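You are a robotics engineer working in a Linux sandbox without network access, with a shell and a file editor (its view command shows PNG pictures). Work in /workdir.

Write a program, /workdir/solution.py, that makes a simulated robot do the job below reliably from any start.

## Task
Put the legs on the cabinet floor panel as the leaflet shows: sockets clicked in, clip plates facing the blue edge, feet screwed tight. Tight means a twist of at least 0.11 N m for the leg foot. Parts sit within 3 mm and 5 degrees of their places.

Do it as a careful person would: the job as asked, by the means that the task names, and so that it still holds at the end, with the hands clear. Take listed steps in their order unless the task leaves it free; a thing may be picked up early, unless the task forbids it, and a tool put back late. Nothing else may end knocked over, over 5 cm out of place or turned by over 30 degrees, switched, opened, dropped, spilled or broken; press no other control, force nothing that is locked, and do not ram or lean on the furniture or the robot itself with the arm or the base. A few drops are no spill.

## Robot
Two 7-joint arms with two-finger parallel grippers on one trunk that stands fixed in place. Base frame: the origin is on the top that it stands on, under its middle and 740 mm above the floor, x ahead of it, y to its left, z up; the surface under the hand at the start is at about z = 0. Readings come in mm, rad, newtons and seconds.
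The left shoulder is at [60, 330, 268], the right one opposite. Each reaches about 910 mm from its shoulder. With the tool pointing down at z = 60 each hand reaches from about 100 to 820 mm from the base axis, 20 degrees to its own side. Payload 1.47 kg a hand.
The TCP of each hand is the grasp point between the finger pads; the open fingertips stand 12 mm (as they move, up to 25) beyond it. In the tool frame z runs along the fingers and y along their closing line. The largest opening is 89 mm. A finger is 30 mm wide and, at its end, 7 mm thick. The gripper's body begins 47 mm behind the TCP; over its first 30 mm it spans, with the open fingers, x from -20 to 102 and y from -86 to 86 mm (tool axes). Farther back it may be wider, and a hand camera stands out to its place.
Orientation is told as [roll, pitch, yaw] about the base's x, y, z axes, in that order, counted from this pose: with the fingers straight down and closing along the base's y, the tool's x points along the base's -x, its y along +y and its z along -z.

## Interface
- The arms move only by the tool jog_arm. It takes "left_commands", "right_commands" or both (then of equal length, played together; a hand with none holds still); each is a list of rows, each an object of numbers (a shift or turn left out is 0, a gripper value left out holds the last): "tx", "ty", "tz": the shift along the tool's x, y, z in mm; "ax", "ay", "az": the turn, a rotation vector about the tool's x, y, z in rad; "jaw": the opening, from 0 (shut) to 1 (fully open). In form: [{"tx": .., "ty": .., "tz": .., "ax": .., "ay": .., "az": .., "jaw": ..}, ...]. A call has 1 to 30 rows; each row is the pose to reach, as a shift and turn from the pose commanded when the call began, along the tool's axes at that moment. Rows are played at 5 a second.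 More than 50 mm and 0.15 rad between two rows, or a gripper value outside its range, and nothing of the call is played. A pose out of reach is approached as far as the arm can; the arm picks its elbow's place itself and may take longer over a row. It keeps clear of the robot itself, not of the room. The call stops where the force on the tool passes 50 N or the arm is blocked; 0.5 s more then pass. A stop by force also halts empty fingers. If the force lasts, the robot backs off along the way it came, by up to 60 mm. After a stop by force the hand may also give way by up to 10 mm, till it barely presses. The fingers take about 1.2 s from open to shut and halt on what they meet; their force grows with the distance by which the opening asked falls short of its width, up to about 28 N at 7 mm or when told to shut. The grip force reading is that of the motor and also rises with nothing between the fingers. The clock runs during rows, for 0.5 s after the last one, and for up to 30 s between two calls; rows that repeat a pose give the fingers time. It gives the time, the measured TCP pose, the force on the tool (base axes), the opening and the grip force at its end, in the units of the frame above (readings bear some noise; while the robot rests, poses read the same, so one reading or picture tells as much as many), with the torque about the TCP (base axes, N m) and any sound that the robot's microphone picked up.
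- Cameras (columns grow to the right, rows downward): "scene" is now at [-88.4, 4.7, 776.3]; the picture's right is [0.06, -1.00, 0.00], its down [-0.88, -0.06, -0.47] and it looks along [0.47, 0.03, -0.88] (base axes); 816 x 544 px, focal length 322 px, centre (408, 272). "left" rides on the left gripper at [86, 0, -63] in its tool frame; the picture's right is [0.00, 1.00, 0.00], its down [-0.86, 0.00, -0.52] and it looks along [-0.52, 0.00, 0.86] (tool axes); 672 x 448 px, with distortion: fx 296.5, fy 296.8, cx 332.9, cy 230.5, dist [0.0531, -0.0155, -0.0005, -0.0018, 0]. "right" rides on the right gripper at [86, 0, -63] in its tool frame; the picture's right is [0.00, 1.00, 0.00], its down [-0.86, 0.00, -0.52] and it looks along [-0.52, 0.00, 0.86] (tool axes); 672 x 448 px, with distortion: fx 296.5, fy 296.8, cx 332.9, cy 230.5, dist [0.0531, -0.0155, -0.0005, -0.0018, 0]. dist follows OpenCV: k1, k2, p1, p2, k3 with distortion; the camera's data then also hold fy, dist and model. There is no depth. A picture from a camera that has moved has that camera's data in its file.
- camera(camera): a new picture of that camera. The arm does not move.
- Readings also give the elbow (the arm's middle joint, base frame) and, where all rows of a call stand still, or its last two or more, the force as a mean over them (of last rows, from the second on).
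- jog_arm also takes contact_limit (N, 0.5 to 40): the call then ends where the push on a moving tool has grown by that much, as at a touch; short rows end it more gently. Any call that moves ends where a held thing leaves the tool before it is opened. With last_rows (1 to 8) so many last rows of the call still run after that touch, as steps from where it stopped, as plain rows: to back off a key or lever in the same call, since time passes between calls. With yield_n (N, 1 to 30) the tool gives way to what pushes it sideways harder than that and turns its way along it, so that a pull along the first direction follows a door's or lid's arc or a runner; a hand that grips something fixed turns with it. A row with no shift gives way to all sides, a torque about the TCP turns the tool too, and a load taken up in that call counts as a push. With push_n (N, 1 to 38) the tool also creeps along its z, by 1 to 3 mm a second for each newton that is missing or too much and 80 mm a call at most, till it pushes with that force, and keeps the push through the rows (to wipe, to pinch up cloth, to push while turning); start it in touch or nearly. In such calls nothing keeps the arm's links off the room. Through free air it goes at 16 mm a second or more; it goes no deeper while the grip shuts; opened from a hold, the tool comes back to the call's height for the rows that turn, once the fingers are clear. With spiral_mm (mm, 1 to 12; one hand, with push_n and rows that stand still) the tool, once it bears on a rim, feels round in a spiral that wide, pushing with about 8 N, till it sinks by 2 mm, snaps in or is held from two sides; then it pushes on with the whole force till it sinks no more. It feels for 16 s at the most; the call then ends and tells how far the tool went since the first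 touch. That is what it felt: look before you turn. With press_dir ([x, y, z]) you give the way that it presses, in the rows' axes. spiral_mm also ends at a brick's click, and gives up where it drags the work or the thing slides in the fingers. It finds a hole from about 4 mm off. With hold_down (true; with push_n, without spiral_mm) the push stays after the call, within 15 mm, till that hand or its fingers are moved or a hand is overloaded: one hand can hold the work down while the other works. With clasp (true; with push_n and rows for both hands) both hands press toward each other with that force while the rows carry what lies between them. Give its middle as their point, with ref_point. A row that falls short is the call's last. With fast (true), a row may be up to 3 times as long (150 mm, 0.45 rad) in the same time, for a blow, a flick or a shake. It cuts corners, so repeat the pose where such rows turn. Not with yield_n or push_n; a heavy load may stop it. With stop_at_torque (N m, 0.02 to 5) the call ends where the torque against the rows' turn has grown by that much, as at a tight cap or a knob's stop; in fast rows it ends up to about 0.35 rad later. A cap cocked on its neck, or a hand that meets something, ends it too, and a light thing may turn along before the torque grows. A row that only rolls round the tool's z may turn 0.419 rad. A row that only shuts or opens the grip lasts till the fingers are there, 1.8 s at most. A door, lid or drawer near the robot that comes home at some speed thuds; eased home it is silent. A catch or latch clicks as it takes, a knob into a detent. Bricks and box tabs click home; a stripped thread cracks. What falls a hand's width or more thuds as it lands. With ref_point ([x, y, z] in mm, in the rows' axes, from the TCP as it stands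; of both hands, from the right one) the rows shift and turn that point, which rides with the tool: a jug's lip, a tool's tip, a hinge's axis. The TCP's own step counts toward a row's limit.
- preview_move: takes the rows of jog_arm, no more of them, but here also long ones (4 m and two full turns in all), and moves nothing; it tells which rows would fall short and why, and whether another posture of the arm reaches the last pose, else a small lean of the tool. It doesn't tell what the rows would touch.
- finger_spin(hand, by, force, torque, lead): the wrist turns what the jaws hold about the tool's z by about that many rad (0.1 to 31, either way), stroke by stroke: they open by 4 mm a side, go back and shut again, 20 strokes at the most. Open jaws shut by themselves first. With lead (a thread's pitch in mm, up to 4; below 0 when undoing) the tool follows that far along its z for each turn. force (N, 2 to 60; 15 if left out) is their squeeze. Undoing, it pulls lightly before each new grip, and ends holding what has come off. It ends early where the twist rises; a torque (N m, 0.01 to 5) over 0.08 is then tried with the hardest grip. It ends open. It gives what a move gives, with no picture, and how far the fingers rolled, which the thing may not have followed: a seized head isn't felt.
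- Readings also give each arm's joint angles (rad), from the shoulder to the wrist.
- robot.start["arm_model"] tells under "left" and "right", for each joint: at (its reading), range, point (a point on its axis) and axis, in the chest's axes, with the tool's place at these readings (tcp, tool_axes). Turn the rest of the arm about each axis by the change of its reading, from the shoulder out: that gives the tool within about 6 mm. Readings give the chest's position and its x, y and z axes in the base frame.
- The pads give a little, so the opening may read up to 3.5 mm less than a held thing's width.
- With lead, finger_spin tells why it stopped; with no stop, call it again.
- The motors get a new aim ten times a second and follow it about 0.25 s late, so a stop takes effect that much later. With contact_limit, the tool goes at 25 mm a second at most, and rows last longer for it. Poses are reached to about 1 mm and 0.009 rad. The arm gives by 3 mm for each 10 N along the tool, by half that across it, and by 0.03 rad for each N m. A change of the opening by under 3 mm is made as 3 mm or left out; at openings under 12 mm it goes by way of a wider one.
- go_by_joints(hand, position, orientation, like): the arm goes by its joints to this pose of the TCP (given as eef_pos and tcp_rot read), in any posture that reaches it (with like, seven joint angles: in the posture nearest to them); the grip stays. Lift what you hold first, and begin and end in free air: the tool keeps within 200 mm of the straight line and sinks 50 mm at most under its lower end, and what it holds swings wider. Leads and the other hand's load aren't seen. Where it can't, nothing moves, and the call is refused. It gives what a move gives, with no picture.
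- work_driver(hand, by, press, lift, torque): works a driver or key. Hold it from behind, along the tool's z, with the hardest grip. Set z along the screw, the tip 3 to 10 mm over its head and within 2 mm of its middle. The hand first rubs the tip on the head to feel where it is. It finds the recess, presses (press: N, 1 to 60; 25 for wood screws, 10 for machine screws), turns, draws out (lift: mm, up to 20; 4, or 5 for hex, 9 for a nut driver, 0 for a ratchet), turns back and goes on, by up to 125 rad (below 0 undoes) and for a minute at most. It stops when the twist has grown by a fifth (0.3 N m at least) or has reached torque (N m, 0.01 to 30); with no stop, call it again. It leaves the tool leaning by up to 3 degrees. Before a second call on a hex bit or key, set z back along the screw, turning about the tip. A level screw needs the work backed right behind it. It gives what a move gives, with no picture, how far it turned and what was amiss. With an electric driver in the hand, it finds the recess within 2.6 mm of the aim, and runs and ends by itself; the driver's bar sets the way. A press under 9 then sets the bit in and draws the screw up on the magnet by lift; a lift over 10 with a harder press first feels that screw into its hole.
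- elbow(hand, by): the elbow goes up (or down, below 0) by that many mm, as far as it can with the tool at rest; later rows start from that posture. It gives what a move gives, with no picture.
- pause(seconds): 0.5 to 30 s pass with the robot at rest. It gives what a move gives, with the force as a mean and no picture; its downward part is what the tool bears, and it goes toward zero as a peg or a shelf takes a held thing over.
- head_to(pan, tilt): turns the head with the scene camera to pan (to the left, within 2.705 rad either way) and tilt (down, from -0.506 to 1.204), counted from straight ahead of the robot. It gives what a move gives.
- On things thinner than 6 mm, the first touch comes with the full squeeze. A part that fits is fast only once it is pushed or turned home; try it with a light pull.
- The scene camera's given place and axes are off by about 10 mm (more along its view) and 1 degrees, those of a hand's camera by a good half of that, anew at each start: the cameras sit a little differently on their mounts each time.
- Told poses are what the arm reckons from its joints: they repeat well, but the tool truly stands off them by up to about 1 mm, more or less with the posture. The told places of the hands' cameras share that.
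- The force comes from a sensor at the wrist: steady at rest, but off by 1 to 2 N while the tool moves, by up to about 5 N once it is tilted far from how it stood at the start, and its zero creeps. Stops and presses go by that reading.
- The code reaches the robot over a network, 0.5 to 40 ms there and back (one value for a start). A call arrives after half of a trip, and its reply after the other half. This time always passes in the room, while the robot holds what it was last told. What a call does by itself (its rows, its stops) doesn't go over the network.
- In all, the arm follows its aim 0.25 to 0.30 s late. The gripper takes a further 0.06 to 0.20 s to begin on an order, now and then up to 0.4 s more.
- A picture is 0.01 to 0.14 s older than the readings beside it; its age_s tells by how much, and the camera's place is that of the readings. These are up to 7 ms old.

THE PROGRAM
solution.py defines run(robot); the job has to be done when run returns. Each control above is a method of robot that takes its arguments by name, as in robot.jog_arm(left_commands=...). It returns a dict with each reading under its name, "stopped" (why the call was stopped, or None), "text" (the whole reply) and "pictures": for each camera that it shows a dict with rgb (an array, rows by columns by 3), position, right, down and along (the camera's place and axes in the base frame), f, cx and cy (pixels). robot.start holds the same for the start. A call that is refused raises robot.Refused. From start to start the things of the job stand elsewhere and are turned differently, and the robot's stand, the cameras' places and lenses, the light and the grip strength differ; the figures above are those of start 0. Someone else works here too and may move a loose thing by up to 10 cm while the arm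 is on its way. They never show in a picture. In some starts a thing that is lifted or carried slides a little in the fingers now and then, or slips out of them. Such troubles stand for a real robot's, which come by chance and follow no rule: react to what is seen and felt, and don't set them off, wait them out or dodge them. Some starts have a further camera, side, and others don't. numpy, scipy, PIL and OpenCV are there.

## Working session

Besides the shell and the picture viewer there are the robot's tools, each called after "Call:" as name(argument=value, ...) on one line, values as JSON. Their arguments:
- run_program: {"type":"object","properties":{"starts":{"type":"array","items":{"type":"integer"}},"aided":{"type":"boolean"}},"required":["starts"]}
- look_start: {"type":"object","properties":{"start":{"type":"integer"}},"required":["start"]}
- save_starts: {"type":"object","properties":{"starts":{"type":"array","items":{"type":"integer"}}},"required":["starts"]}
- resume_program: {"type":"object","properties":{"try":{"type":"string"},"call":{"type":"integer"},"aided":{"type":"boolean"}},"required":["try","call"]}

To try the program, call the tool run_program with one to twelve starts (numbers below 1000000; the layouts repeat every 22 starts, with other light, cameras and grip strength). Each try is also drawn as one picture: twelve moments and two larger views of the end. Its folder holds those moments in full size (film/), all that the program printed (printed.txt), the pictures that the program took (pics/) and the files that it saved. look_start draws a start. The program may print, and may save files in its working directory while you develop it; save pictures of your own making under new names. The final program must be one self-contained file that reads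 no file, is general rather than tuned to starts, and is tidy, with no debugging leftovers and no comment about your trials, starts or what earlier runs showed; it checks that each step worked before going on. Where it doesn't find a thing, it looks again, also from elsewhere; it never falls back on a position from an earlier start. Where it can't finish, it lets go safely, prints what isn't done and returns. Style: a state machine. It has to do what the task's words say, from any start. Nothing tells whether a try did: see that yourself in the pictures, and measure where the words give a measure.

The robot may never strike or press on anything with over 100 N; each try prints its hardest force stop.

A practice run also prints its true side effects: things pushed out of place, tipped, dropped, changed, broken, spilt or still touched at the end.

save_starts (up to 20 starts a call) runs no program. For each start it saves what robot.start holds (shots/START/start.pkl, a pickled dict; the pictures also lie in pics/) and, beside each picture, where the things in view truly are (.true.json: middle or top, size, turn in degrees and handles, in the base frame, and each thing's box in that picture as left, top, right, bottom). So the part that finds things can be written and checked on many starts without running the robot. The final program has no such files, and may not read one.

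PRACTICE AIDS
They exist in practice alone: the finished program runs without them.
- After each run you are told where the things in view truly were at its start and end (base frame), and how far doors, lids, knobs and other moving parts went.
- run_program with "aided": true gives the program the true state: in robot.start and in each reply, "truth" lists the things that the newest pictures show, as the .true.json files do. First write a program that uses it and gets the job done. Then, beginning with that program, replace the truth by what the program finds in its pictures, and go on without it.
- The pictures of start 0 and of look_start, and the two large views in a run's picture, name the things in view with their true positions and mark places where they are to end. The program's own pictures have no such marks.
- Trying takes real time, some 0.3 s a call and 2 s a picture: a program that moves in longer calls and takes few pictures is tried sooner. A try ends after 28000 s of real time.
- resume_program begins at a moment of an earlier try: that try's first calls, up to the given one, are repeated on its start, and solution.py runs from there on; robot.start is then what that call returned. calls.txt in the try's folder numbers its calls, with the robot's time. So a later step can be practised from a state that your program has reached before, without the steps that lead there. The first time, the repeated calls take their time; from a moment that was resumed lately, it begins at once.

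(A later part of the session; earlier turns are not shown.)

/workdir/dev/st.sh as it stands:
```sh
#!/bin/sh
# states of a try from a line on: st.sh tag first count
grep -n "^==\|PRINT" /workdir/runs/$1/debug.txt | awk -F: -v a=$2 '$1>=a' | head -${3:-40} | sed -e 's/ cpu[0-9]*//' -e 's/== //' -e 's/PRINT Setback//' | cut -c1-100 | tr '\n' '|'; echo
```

Call:
run_program(starts=[143,137,148,146,150,138,139,145,133,134,144,147])

```text
start 143: the program ran to its end; ended at 1737 s after 912 calls; force stops 0; side effects: none; picture: runs/037_start143/film.png
truly, at the start (base frame, mm): cabinet leg middle [383.0, 615.0, 52.0], turned 101.0 degrees; cabinet leg middle [324.0, -237.0, 52.0], turned -45.0 degrees; toe kick clip middle [55.0, -132.0, 10.0], turned 94.0 degrees; cabinet leg middle [53.0, -204.0, 52.0], turned -85.0 degrees; leg socket middle [292.0, 568.0, 18.0], turned -23.0 degrees; leg foot middle [53.0, 228.0, 19.0], turned -119.0 degrees; leg socket middle [231.0, -320.0, 18.0], turned -106.0 degrees; leg foot middle [144.0, -68.0, 19.0], turned -55.0 degrees; leg socket middle [540.0, 462.0, 18.0], turned -110.0 degrees; leg socket middle [240.0, -168.0, 18.0], turned -82.0 degrees; leg foot middle [411.0, -185.0, 19.0], turned -70.0 degrees; leaflet middle [525.0, 131.0, 133.0], turned -93.0 degrees
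truly, at the end (base frame, mm): cabinet leg middle [175.0, 30.0, 78.0], turned 96.0 degrees; toe kick clip middle [168.0, 310.0, 53.0], turned -90.0 degrees; cabinet leg middle [345.0, 310.0, 78.0], turned -114.0 degrees; toe kick clip middle [169.0, 30.0, 53.0], turned -93.0 degrees; cabinet leg middle [175.0, 310.0, 78.0], turned -17.0 degrees; cabinet leg middle [345.0, 30.0, 78.0], turned -112.0 degrees; leg socket middle [345.0, 310.0, 26.0], turned 158.0 degrees; leg foot middle [345.0, 30.0, 125.0], turned 128.0 degrees; leg socket middle [175.0, 310.0, 26.0], turned -105.0 degrees; leg foot middle [175.0, 30.0, 125.0], turned 79.0 degrees; leg socket middle [345.0, 30.0, 26.0], turned -110.0 degrees; leg foot middle [175.0, 310.0, 125.0], turned -59.0 degrees; leg socket middle [175.0, 30.0, 26.0], turned -82.0 degrees; leg foot middle [345.0, 310.0, 125.0], turned -133.0 degrees
Setback: the fingers met something on their way to the clip
All parts are fitted.

start 137: the program ran to its end; ended at 1717 s after 983 calls; force stops 0; side effects: none; picture: runs/037_start137/film.png
truly, at the start (base frame, mm): cabinet leg middle [195.0, 339.0, 52.0], turned 54.0 degrees; cabinet leg middle [478.0, -230.0, 52.0], turned -157.0 degrees; toe kick clip middle [167.0, -157.0, 10.0], turned 79.0 degrees; cabinet leg middle [367.0, 521.0, 52.0], turned 100.0 degrees; cabinet leg middle [482.0, -305.0, 52.0], turned 124.0 degrees; leg socket middle [90.0, 68.0, 18.0], turned -177.0 degrees; leg foot middle [433.0, 438.0, 19.0], turned 43.0 degrees; leg socket middle [284.0, -183.0, 18.0], turned 139.0 degrees; leg foot middle [266.0, -393.0, 19.0], turned 99.0 degrees; leg socket middle [548.0, 434.0, 18.0], turned 153.0 degrees; leg foot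 middle [276.0, 418.0, 19.0], turned -46.0 degrees; leg socket middle [383.0, -177.0, 18.0], turned 150.0 degrees; leg foot middle [603.0, -178.0, 19.0], turned 133.0 degrees; leaflet middle [574.0, 128.0, 133.0], turned -87.0 degrees
truly, at the end (base frame, mm): cabinet leg middle [395.0, -20.0, 78.0], turned 137.0 degrees; toe kick clip middle [218.0, 260.0, 53.0], turned -90.0 degrees; cabinet leg middle [395.0, 260.0, 78.0], turned 151.0 degrees; toe kick clip middle [219.0, -20.0, 53.0], turned 90.0 degrees; cabinet leg middle [225.0, 260.0, 78.0], turned 3.0 degrees; cabinet leg middle [225.0, -20.0, 78.0], turned 148.0 degrees; leg socket middle [225.0, 260.0, 26.0], turned 94.0 degrees; leg foot middle [395.0, 260.0, 125.0], turned -94.0 degrees; leg socket middle [395.0, -20.0, 26.0], turned -131.0 degrees; leg foot middle [395.0, -20.0, 125.0], turned -128.0 degrees; leg socket middle [395.0, 260.0, 26.0], turned 63.0 degrees; leg foot middle [225.0, 260.0, 125.0], turned -122.0 degrees; leg socket middle [225.0, -20.0, 26.0], turned 150.0 degrees; leg foot middle [225.0, -20.0, 125.0], turned 146.0 degrees
Setback: the clip slipped out of the fingers
Setback: the clip slipped out of the fingers
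All parts are fitted.

start 148: the program ran to its end; ended at 1697 s after 954 calls; force stops 0; side effects: none; picture: runs/037_start148/film.png
truly, at the start (base frame, mm): cabinet leg middle [364.0, 602.0, 52.0], turned 92.0 degrees; toe kick clip middle [107.0, 199.0, 10.0], turned 8.0 degrees; cabinet leg middle [386.0, -118.0, 52.0], turned 149.0 degrees; toe kick clip middle [244.0, -111.0, 10.0], turned -70.0 degrees; cabinet leg middle [202.0, 339.0, 52.0], turned 4.0 degrees; cabinet leg middle [209.0, -406.0, 52.0], turned 96.0 degrees; leg foot middle [121.0, 76.0, 19.0], turned 9.0 degrees; leg socket middle [374.0, -409.0, 18.0], turned -33.0 degrees; leg foot middle [99.0, -205.0, 19.0], turned 137.0 degrees; leg foot middle [495.0, 400.0, 19.0], turned -1.0 degrees; leg socket middle [469.0, -222.0, 18.0], turned -23.0 degrees; leg foot middle [312.0, -258.0, 19.0], turned 116.0 degrees; leaflet middle [579.0, 74.0, 133.0], turned -90.0 degrees
truly, at the end (base frame, mm): cabinet leg middle [225.0, 260.0, 78.0], turned 112.0 degrees; toe kick clip middle [219.0, 260.0, 53.0], turned -89.0 degrees; cabinet leg middle [395.0, 260.0, 78.0], turned 113.0 degrees; toe kick clip middle [218.0, -20.0, 53.0], turned -88.0 degrees; cabinet leg middle [395.0, -20.0, 78.0], turned 55.0 degrees; cabinet leg middle [225.0, -20.0, 78.0], turned 65.0 degrees; leg socket middle [225.0, 260.0, 26.0], turned 24.0 degrees; leg foot middle [395.0, 260.0, 125.0], turned -23.0 degrees; leg socket middle [395.0, -20.0, 26.0], turned 57.0 degrees; leg foot middle [395.0, -20.0, 125.0], turned 136.0 degrees; leg socket middle [395.0, 260.0, 26.0], turned 115.0 degrees; leg foot middle [225.0, 260.0, 125.0], turned -62.0 degrees; leg socket middle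 [225.0, -20.0, 26.0], turned 67.0 degrees; leg foot middle [225.0, -20.0, 125.0], turned -127.0 degrees
Setback: go_by_joints was refused: it found no way there; nothing moved
All parts are fitted.

start 146: the program ran to its end; ended at 1548 s after 836 calls; force stops 0; side effects: none; picture: runs/037_start146/film.png
truly, at the start (base frame, mm): cabinet leg middle [39.0, 488.0, 52.0], turned 120.0 degrees; toe kick clip middle [71.0, 216.0, 10.0], turned -94.0 degrees; cabinet leg middle [69.0, -180.0, 52.0], turned 35.0 degrees; toe kick clip middle [124.0, -71.0, 10.0], turned -103.0 degrees; cabinet leg middle [476.0, 481.0, 52.0], turned -159.0 degrees; cabinet leg middle [295.0, -411.0, 52.0], turned 110.0 degrees; leg socket middle [241.0, 437.0, 18.0], turned 71.0 degrees; leg foot middle [178.0, 561.0, 19.0], turned -137.0 degrees; leg socket middle [269.0, -140.0, 18.0], turned -60.0 degrees; leg foot middle [386.0, -299.0, 19.0], turned -16.0 degrees; leg socket middle [307.0, 543.0, 18.0], turned -2.0 degrees; leg foot middle [410.0, 377.0, 19.0], turned 150.0 degrees; leg socket middle [435.0, -165.0, 18.0], turned -37.0 degrees; leg foot middle [186.0, -325.0, 19.0], turned 126.0 degrees; leaflet middle [562.0, 131.0, 133.0], turned -90.0 degrees
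truly, at the end (base frame, mm): cabinet leg middle [395.0, 260.0, 78.0], turned 176.0 degrees; toe kick clip middle [219.0, 260.0, 53.0], turned -90.0 degrees; cabinet leg middle [395.0, -20.0, 78.0], turned 117.0 degrees; toe kick clip middle [218.0, -20.0, 53.0], turned -90.0 degrees; cabinet leg middle [225.0, 260.0, 78.0], turned 70.0 degrees; cabinet leg middle [225.0, -20.0, 78.0], turned -130.0 degrees; leg socket middle [225.0, 260.0, 26.0], turned 72.0 degrees; leg foot middle [395.0, 260.0, 125.0], turned 41.0 degrees; leg socket middle [395.0, -20.0, 26.0], turned 29.0 degrees; leg foot middle [225.0, -20.0, 125.0], turned 87.0 degrees; leg socket middle [395.0, 260.0, 26.0], turned 178.0 degrees; leg foot middle [225.0, 260.0, 125.0], turned 88.0 degrees; leg socket middle [225.0, -20.0, 26.0], turned -38.0 degrees; leg foot middle [395.0, -20.0, 125.0], turned 4.0 degrees
All parts are fitted.

start 150: the program ran to its end; ended at 1661 s after 936 calls; force stops 0; side effects: none; picture: runs/037_start150/film.png
truly, at the start (base frame, mm): cabinet leg middle [305.0, 485.0, 52.0], turned 33.0 degrees; toe kick clip middle [229.0, 412.0, 10.0], turned 2.0 degrees; cabinet leg middle [166.0, -310.0, 52.0], turned 117.0 degrees; toe kick clip middle [471.0, -240.0, 10.0], turned 35.0 degrees; cabinet leg middle [320.0, 382.0, 52.0], turned 165.0 degrees; cabinet leg middle [29.0, -112.0, 52.0], turned 73.0 degrees; leg socket middle [44.0, 224.0, 18.0], turned -169.0 degrees; leg socket middle [225.0, -145.0, 18.0], turned 78.0 degrees; leg foot middle [319.0, -382.0, 19.0], turned 176.0 degrees; leg socket middle [-15.0, 447.0, 18.0], turned 24.0 degrees; leg foot middle [441.0, 383.0, 19.0], turned 94.0 degrees; leg socket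 middle [130.0, -177.0, 18.0], turned 52.0 degrees; leg foot middle [-23.0, -228.0, 19.0], turned -156.0 degrees; leaflet middle [507.0, 80.0, 133.0], turned -90.0 degrees
truly, at the end (base frame, mm): cabinet leg middle [345.0, 260.0, 78.0], turned -121.0 degrees; toe kick clip middle [168.0, 260.0, 53.0], turned -90.0 degrees; cabinet leg middle [175.0, 260.0, 78.0], turned 99.0 degrees; toe kick clip middle [167.0, -20.0, 53.0], turned -91.0 degrees; cabinet leg middle [175.0, -20.0, 78.0], turned 166.0 degrees; cabinet leg middle [345.0, -20.0, 78.0], turned -109.0 degrees; leg socket middle [175.0, 260.0, 26.0], turned -79.0 degrees; leg foot middle [175.0, -20.0, 125.0], turned -33.0 degrees; leg socket middle [175.0, -20.0, 26.0], turned 78.0 degrees; leg foot middle [175.0, 260.0, 125.0], turned 84.0 degrees; leg socket middle [345.0, -20.0, 26.0], turned -107.0 degrees; leg foot middle [345.0, 260.0, 125.0], turned -32.0 degrees; leg socket middle [345.0, 260.0, 26.0], turned -29.0 degrees; leg foot middle [345.0, -20.0, 125.0], turned 163.0 degrees
truly, parts that move: jack handle turns from 0 (shut) to 40 (open) degrees: -0 at the start, -0 to -0 on the way, -0 at the end
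Setback: the socket slipped out of the fingers
Setback: the socket slipped out of the fingers
All parts are fitted.

start 138: the program ran to its end; ended at 1515 s after 830 calls; force stops 0; side effects: none; picture: runs/037_start138/film.png
truly, at the start (base frame, mm): cabinet leg middle [372.0, 326.0, 52.0], turned -124.0 degrees; toe kick clip middle [142.0, 255.0, 10.0], turned 71.0 degrees; cabinet leg middle [323.0, -265.0, 52.0], turned 77.0 degrees; toe kick clip middle [250.0, -363.0, 10.0], turned -88.0 degrees; cabinet leg middle [570.0, 281.0, 52.0], turned -157.0 degrees; cabinet leg middle [530.0, -510.0, 52.0], turned -51.0 degrees; leg socket middle [483.0, 258.0, 18.0], turned -148.0 degrees; leg foot middle [367.0, 455.0, 19.0], turned 71.0 degrees; leg socket middle [419.0, -377.0, 18.0], turned 164.0 degrees; leg foot middle [290.0, -471.0, 19.0], turned -77.0 degrees; leg socket middle [97.0, 106.0, 18.0], turned 136.0 degrees; leg foot middle [270.0, 191.0, 19.0], turned -149.0 degrees; leg socket middle [384.0, -556.0, 18.0], turned -132.0 degrees; leg foot middle [248.0, -287.0, 19.0], turned -19.0 degrees; leaflet middle [614.0, -41.0, 133.0], turned -87.0 degrees
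truly, at the end (base frame, mm): cabinet leg middle [275.0, 110.0, 78.0], turned -133.0 degrees; toe kick clip middle [269.0, 110.0, 53.0], turned -90.0 degrees; cabinet leg middle [445.0, 110.0, 78.0], turned -2.0 degrees; toe kick clip middle [269.0, -169.0, 53.0], turned -91.0 degrees; cabinet leg middle [275.0, -170.0, 78.0], turned -111.0 degrees; cabinet leg middle [445.0, -170.0, 78.0], turned 47.0 degrees; leg socket middle [445.0, 110.0, 26.0], turned 90.0 degrees; leg foot middle [275.0, -170.0, 125.0], turned 99.0 degrees; leg socket middle [275.0, -170.0, 26.0], turned -109.0 degrees; leg foot middle [445.0, -170.0, 125.0], turned 71.0 degrees; leg socket middle [445.0, -170.0, 26.0], turned -131.0 degrees; leg foot middle [445.0, 110.0, 125.0], turned 134.0 degrees; leg socket middle [275.0, 110.0, 26.0], turned -131.0 degrees; leg foot middle [275.0, 110.0, 125.0], turned -6.0 degrees
Setback: the socket slipped out of the fingers
All parts are fitted.

start 139: the program ran to its end; ended at 1693 s after 988 calls; force stops 0; side effects: none; picture: runs/037_start139/film.png
truly, at the start (base frame, mm): cabinet leg middle [520.0, 398.0, 52.0], turned -94.0 degrees; toe kick clip middle [637.0, 418.0, 10.0], turned 129.0 degrees; cabinet leg middle [455.0, -351.0, 52.0], turned 34.0 degrees; toe kick clip middle [79.0, -231.0, 10.0], turned 143.0 degrees; cabinet leg middle [416.0, 450.0, 52.0], turned -150.0 degrees; cabinet leg middle [614.0, -319.0, 52.0], turned 69.0 degrees; leg socket middle [190.0, 275.0, 18.0], turned 7.0 degrees; leg foot middle [98.0, 34.0, 19.0], turned -85.0 degrees; leg socket middle [303.0, -182.0, 18.0], turned -36.0 degrees; leg foot middle [204.0, -248.0, 19.0], turned 25.0 degrees; leg socket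 middle [329.0, 571.0, 18.0], turned -139.0 degrees; leg foot middle [322.0, 452.0, 19.0], turned 143.0 degrees; leg socket middle [514.0, -182.0, 18.0], turned -20.0 degrees; leg foot middle [343.0, -293.0, 19.0], turned 52.0 degrees; leaflet middle [615.0, 88.0, 133.0], turned -92.0 degrees
truly, at the end (base frame, mm): cabinet leg middle [275.0, 210.0, 78.0], turned -141.0 degrees; toe kick clip middle [268.0, 210.0, 53.0], turned -90.0 degrees; cabinet leg middle [445.0, -70.0, 78.0], turned 158.0 degrees; toe kick clip middle [268.0, -70.0, 53.0], turned -90.0 degrees; cabinet leg middle [445.0, 210.0, 78.0], turned 80.0 degrees; cabinet leg middle [275.0, -70.0, 78.0], turned 142.0 degrees; leg socket middle [445.0, 210.0, 26.0], turned -98.0 degrees; leg foot middle [445.0, 210.0, 125.0], turned 139.0 degrees; leg socket middle [275.0, -70.0, 26.0], turned -36.0 degrees; leg foot middle [445.0, -70.0, 125.0], turned 82.0 degrees; leg socket middle [275.0, 210.0, 26.0], turned 131.0 degrees; leg foot middle [275.0, 210.0, 125.0], turned 66.0 degrees; leg socket middle [445.0, -70.0, 26.0], turned 70.0 degrees; leg foot middle [275.0, -70.0, 125.0], turned 169.0 degrees
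All parts are fitted.

start 145: the program ran to its end; ended at 1593 s after 1003 calls; force stops 0; side effects: none; picture: runs/037_start145/film.png
truly, at the start (base frame, mm): cabinet leg middle [154.0, 169.0, 52.0], turned 47.0 degrees; toe kick clip middle [72.0, 194.0, 10.0], turned 161.0 degrees; cabinet leg middle [739.0, -106.0, 52.0], turned 106.0 degrees; toe kick clip middle [541.0, -460.0, 10.0], turned -64.0 degrees; cabinet leg middle [209.0, 125.0, 52.0], turned -176.0 degrees; cabinet leg middle [696.0, -298.0, 52.0], turned -148.0 degrees; leg socket middle [129.0, 24.0, 18.0], turned -1.0 degrees; leg foot middle [-40.0, -94.0, 19.0], turned 46.0 degrees; leg socket middle [483.0, -321.0, 18.0], turned 149.0 degrees; leg foot middle [450.0, -415.0, 19.0], turned -131.0 degrees; leg socket middle [47.0, 81.0, 18.0], turned -47.0 degrees; leg foot middle [95.0, -194.0, 19.0], turned 150.0 degrees; leg socket middle [635.0, -238.0, 18.0], turned 56.0 degrees; leg foot middle [574.0, -565.0, 19.0], turned -65.0 degrees; leaflet middle [524.0, 56.0, 133.0], turned -42.0 degrees
truly, at the end (base frame, mm): cabinet leg middle [308.0, 39.0, 78.0], turned 13.0 degrees; toe kick clip middle [180.0, 165.0, 24.0], turned 13.0 degrees; cabinet leg middle [506.0, -159.0, 78.0], turned -33.0 degrees; toe kick clip middle [183.0, -86.0, 53.0], turned -45.0 degrees; cabinet leg middle [187.0, -81.0, 78.0], turned 87.0 degrees; cabinet leg middle [385.0, -280.0, 78.0], turned -79.0 degrees; leg socket middle [506.0, -159.0, 26.0], turned 148.0 degrees; leg foot middle [-40.0, -94.0, 19.0], turned 46.0 degrees; leg socket middle [308.0, 39.0, 26.0], turned -167.0 degrees; leg foot middle [450.0, -415.0, 19.0], turned -131.0 degrees; leg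 socket middle [187.0, -81.0, 26.0], turned -93.0 degrees; leg foot middle [95.0, -194.0, 19.0], turned 150.0 degrees; leg socket middle [385.0, -279.0, 26.0], turned 101.0 degrees; leg foot middle [574.0, -565.0, 19.0], turned -65.0 degrees
Setback: the socket slipped out of the fingers
Setback: the leg slipped out of the fingers
Setback: the clip slipped out of the fingers
Not done: clip 2, foot 1, foot 2, foot 3, foot 4

start 133: the program ran to its end; ended at 1476 s after 796 calls; force stops 0; side effects: none; picture: runs/037_start133/film.png
truly, at the start (base frame, mm): cabinet leg middle [664.0, 284.0, 52.0], turned 77.0 degrees; toe kick clip middle [346.0, 225.0, 10.0], turned -126.0 degrees; cabinet leg middle [596.0, -390.0, 52.0], turned -171.0 degrees; toe kick clip middle [208.0, -335.0, 10.0], turned 29.0 degrees; cabinet leg middle [434.0, 341.0, 52.0], turned 38.0 degrees; cabinet leg middle [194.0, -201.0, 52.0], turned 124.0 degrees; leg socket middle [416.0, 451.0, 18.0], turned 175.0 degrees; leg foot middle [295.0, 417.0, 19.0], turned 61.0 degrees; leg socket middle [379.0, -520.0, 18.0], turned -82.0 degrees; leg socket middle [173.0, 161.0, 18.0], turned 132.0 degrees; leg foot middle [560.0, 229.0, 19.0], turned 61.0 degrees; leg socket middle [307.0, -344.0, 18.0], turned 94.0 degrees; leg foot middle [470.0, -405.0, 19.0], turned 23.0 degrees; leaflet middle [621.0, -69.0, 133.0], turned -94.0 degrees
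truly, at the end (base frame, mm): cabinet leg middle [275.0, 110.0, 78.0], turned 93.0 degrees; toe kick clip middle [268.0, -170.0, 53.0], turned -91.0 degrees; cabinet leg middle [275.0, -170.0, 78.0], turned -139.0 degrees; toe kick clip middle [269.0, 110.0, 53.0], turned -90.0 degrees; cabinet leg middle [445.0, 110.0, 78.0], turned -97.0 degrees; cabinet leg middle [445.0, -170.0, 78.0], turned 92.0 degrees; leg socket middle [445.0, 110.0, 26.0], turned 85.0 degrees; leg foot middle [445.0, 110.0, 125.0], turned -76.0 degrees; leg socket middle [445.0, -170.0, 26.0], turned 94.0 degrees; leg foot middle [445.0, -170.0, 125.0], turned -24.0 degrees; leg socket middle [275.0, -170.0, 26.0], turned 132.0 degrees; leg foot middle [275.0, 110.0, 125.0], turned 14.0 degrees; leg socket middle [275.0, 110.0, 26.0], turned 94.0 degrees; leg foot middle [275.0, -170.0, 125.0], turned 81.0 degrees
All parts are fitted.

start 134: the program ran to its end; ended at 1489 s after 811 calls; force stops 0; side effects: none; picture: runs/037_start134/film.png
truly, at the start (base frame, mm): cabinet leg middle [345.0, 343.0, 52.0], turned 61.0 degrees; toe kick clip middle [81.0, 164.0, 10.0], turned 157.0 degrees; cabinet leg middle [526.0, -429.0, 52.0], turned 163.0 degrees; toe kick clip middle [130.0, -52.0, 10.0], turned -134.0 degrees; cabinet leg middle [470.0, 431.0, 52.0], turned -172.0 degrees; cabinet leg middle [418.0, -321.0, 52.0], turned -75.0 degrees; leg socket middle [340.0, 435.0, 18.0], turned -13.0 degrees; leg foot middle [427.0, 358.0, 19.0], turned 7.0 degrees; leg socket middle [522.0, -332.0, 18.0], turned -152.0 degrees; leg foot middle [245.0, -376.0, 19.0], turned 176.0 degrees; leg socket middle [571.0, 327.0, 18.0], turned 61.0 degrees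; leg foot middle [210.0, 313.0, 19.0], turned 118.0 degrees; leg socket middle [383.0, -236.0, 18.0], turned 180.0 degrees; leg foot middle [198.0, -257.0, 19.0], turned -56.0 degrees; leaflet middle [558.0, 1.0, 133.0], turned -91.0 degrees
truly, at the end (base frame, mm): cabinet leg middle [395.0, 160.0, 78.0], turned -15.0 degrees; toe kick clip middle [218.0, 160.0, 53.0], turned -91.0 degrees; cabinet leg middle [395.0, -120.0, 78.0], turned -92.0 degrees; toe kick clip middle [219.0, -120.0, 53.0], turned -91.0 degrees; cabinet leg middle [225.0, 160.0, 78.0], turned 149.0 degrees; cabinet leg middle [225.0, -120.0, 78.0], turned -63.0 degrees; leg socket middle [395.0, 160.0, 26.0], turned 167.0 degrees; leg foot middle [225.0, 160.0, 125.0], turned -39.0 degrees; leg socket middle [225.0, -120.0, 26.0], turned -62.0 degrees; leg foot middle [225.0, -120.0, 125.0], turned -95.0 degrees; leg socket middle [225.0, 160.0, 26.0], turned -29.0 degrees; leg foot middle [395.0, 160.0, 125.0], turned -6.0 degrees; leg socket middle [395.0, -120.0, 26.0], turned -90.0 degrees; leg foot middle [395.0, -120.0, 125.0], turned 4.0 degrees
All parts are fitted.

start 144: the program ran to its end; ended at 1614 s after 1033 calls; force stops 0; side effects: none; picture: runs/037_start144/film.png
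truly, at the start (base frame, mm): cabinet leg middle [352.0, 261.0, 52.0], turned -71.0 degrees; toe kick clip middle [358.0, 380.0, 10.0], turned 137.0 degrees; cabinet leg middle [386.0, -309.0, 52.0], turned 82.0 degrees; toe kick clip middle [265.0, -389.0, 10.0], turned -69.0 degrees; cabinet leg middle [603.0, 336.0, 52.0], turned -25.0 degrees; cabinet leg middle [86.0, -197.0, 52.0], turned -142.0 degrees; leg foot middle [139.0, 181.0, 19.0], turned -44.0 degrees; leg socket middle [286.0, -484.0, 18.0], turned -10.0 degrees; leg foot middle [182.0, -211.0, 19.0], turned 166.0 degrees; leg socket middle [519.0, 452.0, 18.0], turned 101.0 degrees; leg foot middle [182.0, 364.0, 19.0], turned 69.0 degrees; leg socket middle [289.0, -278.0, 18.0], turned -170.0 degrees; leg foot middle [421.0, -420.0, 19.0], turned 27.0 degrees; leaflet middle [578.0, 41.0, 133.0], turned -89.0 degrees
truly, at the end (base frame, mm): cabinet leg middle [395.0, 160.0, 78.0], turned -158.0 degrees; toe kick clip middle [311.0, 19.0, 46.0], turned 1.0 degrees; cabinet leg middle [225.0, -120.0, 78.0], turned 99.0 degrees; toe kick clip middle [265.0, -389.0, 10.0], turned -69.0 degrees; cabinet leg middle [225.0, 160.0, 78.0], turned -169.0 degrees; cabinet leg middle [395.0, -120.0, 78.0], turned -11.0 degrees; leg socket middle [395.0, 160.0, 26.0], turned -157.0 degrees; leg foot middle [139.0, 181.0, 19.0], turned -44.0 degrees; leg socket middle [395.0, -120.0, 26.0], turned 169.0 degrees; leg foot middle [182.0, -211.0, 19.0], turned 166.0 degrees; leg socket middle [225.0, 160.0, 26.0], turned 10.0 degrees; leg foot middle [182.0, 364.0, 19.0], turned 69.0 degrees; leg socket middle [225.0, -120.0, 26.0], turned -80.0 degrees; leg foot middle [421.0, -420.0, 19.0], turned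 27.0 degrees
Setback: the leg slipped out of the fingers
Setback: the clip slipped out of the fingers
Not done: clip 1, clip 2, foot 1, foot 2, foot 3, foot 4

start 147: the program ran to its end; ended at 1867 s after 1111 calls; force stops 0; side effects: none; picture: runs/037_start147/film.png
truly, at the start (base frame, mm): cabinet leg middle [542.0, 438.0, 52.0], turned 61.0 degrees; toe kick clip middle [161.0, 235.0, 10.0], turned -54.0 degrees; cabinet leg middle [455.0, -250.0, 52.0], turned -13.0 degrees; toe kick clip middle [354.0, -286.0, 10.0], turned -77.0 degrees; cabinet leg middle [380.0, 318.0, 52.0], turned -7.0 degrees; cabinet leg middle [147.0, -227.0, 52.0], turned -98.0 degrees; leg socket middle [113.0, 61.0, 18.0], turned 20.0 degrees; leg foot middle [391.0, 423.0, 19.0], turned 29.0 degrees; leg socket middle [514.0, -509.0, 18.0], turned -60.0 degrees; leg foot middle [260.0, -442.0, 19.0], turned 170.0 degrees; leg socket middle [384.0, 229.0, 18.0], turned 63.0 degrees; leg foot middle [548.0, 261.0, 19.0], turned 143.0 degrees; leg socket middle [466.0, -371.0, 18.0], turned 34.0 degrees; leg foot middle [217.0, -329.0, 19.0], turned 68.0 degrees; leaflet middle [618.0, -98.0, 133.0], turned -92.0 degrees
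truly, at the end (base frame, mm): cabinet leg middle [275.0, 110.0, 78.0], turned 9.0 degrees; toe kick clip middle [268.0, 110.0, 53.0], turned -90.0 degrees; cabinet leg middle [275.0, -170.0, 78.0], turned 28.0 degrees; toe kick clip middle [268.0, -170.0, 53.0], turned -92.0 degrees; cabinet leg middle [445.0, 110.0, 78.0], turned -115.0 degrees; cabinet leg middle [445.0, -170.0, 78.0], turned -72.0 degrees; leg socket middle [445.0, -170.0, 26.0], turned 20.0 degrees; leg foot middle [445.0, 110.0, 125.0], turned -108.0 degrees; leg socket middle [275.0, -170.0, 26.0], turned 30.0 degrees; leg foot middle [275.0, -170.0, 125.0], turned -117.0 degrees; leg socket middle [445.0, 110.0, 26.0], turned -23.0 degrees; leg foot middle [275.0, 110.0, 125.0], turned 98.0 degrees; leg socket middle [275.0, 110.0, 26.0], turned 101.0 degrees; leg foot middle [445.0, -170.0, 125.0], turned -173.0 degrees
Setback: the socket slipped out of the fingers
Setback: the leg slipped out of the fingers
Setback: the leg slipped out of the fingers
Setback: the clip slipped out of the fingers
All parts are fitted.
```

```bash
cd /workdir; grep -c review /tmp/ra.txt /tmp/rb.txt; grep -hv " review " /tmp/ra.txt /tmp/rb.txt | cut -c1-330; for s in 144 145; do n=$(grep -n "clip slipped" runs/037_start$s/debug.txt | cut -d: -f1); dev/st.sh 037_start$s $((n-20)) 60; done
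```

```text
/tmp/ra.txt:56
/tmp/rb.txt:54
476:let_go|479:check|483:choose|485:pick left clip [352.0, 375.2, 0.0] hole 0 lean 0 room 17 op 62|495:: the clip slipped out of the fingers|496:recover|501:search|524:choose|526:inspect|536:choose|538:pick left clip [349.7, 368.2, 34.8] hole None lean 0 room 17 op 62|550:put_down|561:choose|563:inspect|573:choose|577:pick right clip [310.7, 9.3, 53.4] hole None lean 40 room 17 op 62|586:choose|588:inspect|601:choose|605:pick right clip [310.8, 9.3, 53.4] hole None lean 40 room 17 op 62|614:choose|616:inspect|629:choose|633:pick right clip [310.8, 9.3, 53.7] hole None lean 40 room 17 op 62|642:choose|644:inspect|657:choose|661:pick right clip [310.8, 9.5, 53.6] hole None lean 40 room 17 op 62|670:choose|672:inspect|685:choose|689:pick right clip [310.8, 9.3, 53.4] hole None lean 40 room 17 op 62|698:choose|700:inspect|713:choose|717:pick right clip [310.8, 9.3, 53.5] hole None lean 40 room 17 op 62|726:choose|728:inspect|741:choose|745:pick right clip [310.8, 9.5, 53.5] hole None lean 40 room 17 op 62|754:choose|756:inspect|769:choose|773:pick right clip [310.7, 9.2, 53.6] hole None lean 40 room 17 op 62|782:choose|784:inspect|797:choose|801:pick right clip [310.6, 9.3, 53.4] hole None lean 40 room 17 op 62|810:choose|812:inspect|825:choose|829:pick right clip [310.8, 9.4, 53.4] hole None lean 40 room 17 op 62|838:choose|840:inspect|853:choose|857:pick right clip [310.8, 9.4, 53.6] hole None lean 40 room 17 op 62|866:choose|868:inspect|881:choose|885:pick right clip [310.7, 9.4, 53.5] hole None lean 40 room 17 op 62|
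592:pick left clip [69.5, 187.2, 0.0] hole None lean 30 room 16 op 70|607:put_down|609:: the clip slipped out of the fingers|610:recover|615:search|639:choose|641:inspect|642:choose|644:inspect|660:choose|662:pick left clip [170.9, 173.4, 23.8] hole None lean 30 room 11 op 70|670:choose|672:inspect|682:choose|684:pick left clip [171.0, 173.1, 24.1] hole None lean 30 room 12 op 70|694:choose|696:inspect|707:choose|709:pick left clip [170.7, 173.2, 24.3] hole None lean 30 room 12 op 70|719:choose|721:inspect|733:choose|735:pick left clip [170.8, 173.3, 23.8] hole None lean 30 room 11 op 70|743:choose|745:inspect|757:choose|759:pick left clip [171.0, 173.1, 24.3] hole None lean 30 room 12 op 70|767:choose|769:inspect|779:choose|781:pick left clip [170.9, 173.1, 24.1] hole None lean 30 room 12 op 70|791:choose|793:inspect|806:choose|808:pick left clip [170.9, 173.2, 23.9] hole None lean 30 room 11 op 70|816:choose|818:inspect|830:choose|832:pick left clip [170.7, 173.3, 23.8] hole None lean 30 room 11 op 70|840:choose|842:inspect|852:choose|854:pick left clip [171.0, 173.2, 24.1] hole None lean 30 room 12 op 70|864:choose|866:inspect|877:choose|879:pick left clip [170.8, 173.2, 24.1] hole None lean 30 room 12 op 70|889:choose|891:inspect|904:choose|906:pick left clip [170.8, 173.4, 23.8] hole None lean 30 room 11 op 70|914:choose|916:inspect|928:choose|930:pick left clip [170.9, 173.2, 23.9] hole None lean 30 room 11 op 70|938:choose|940:inspect|950:choose|952:pick left clip [170.8, 173.1, 24.2] hole None lean 30 room 12 op 70|962:choose|
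```

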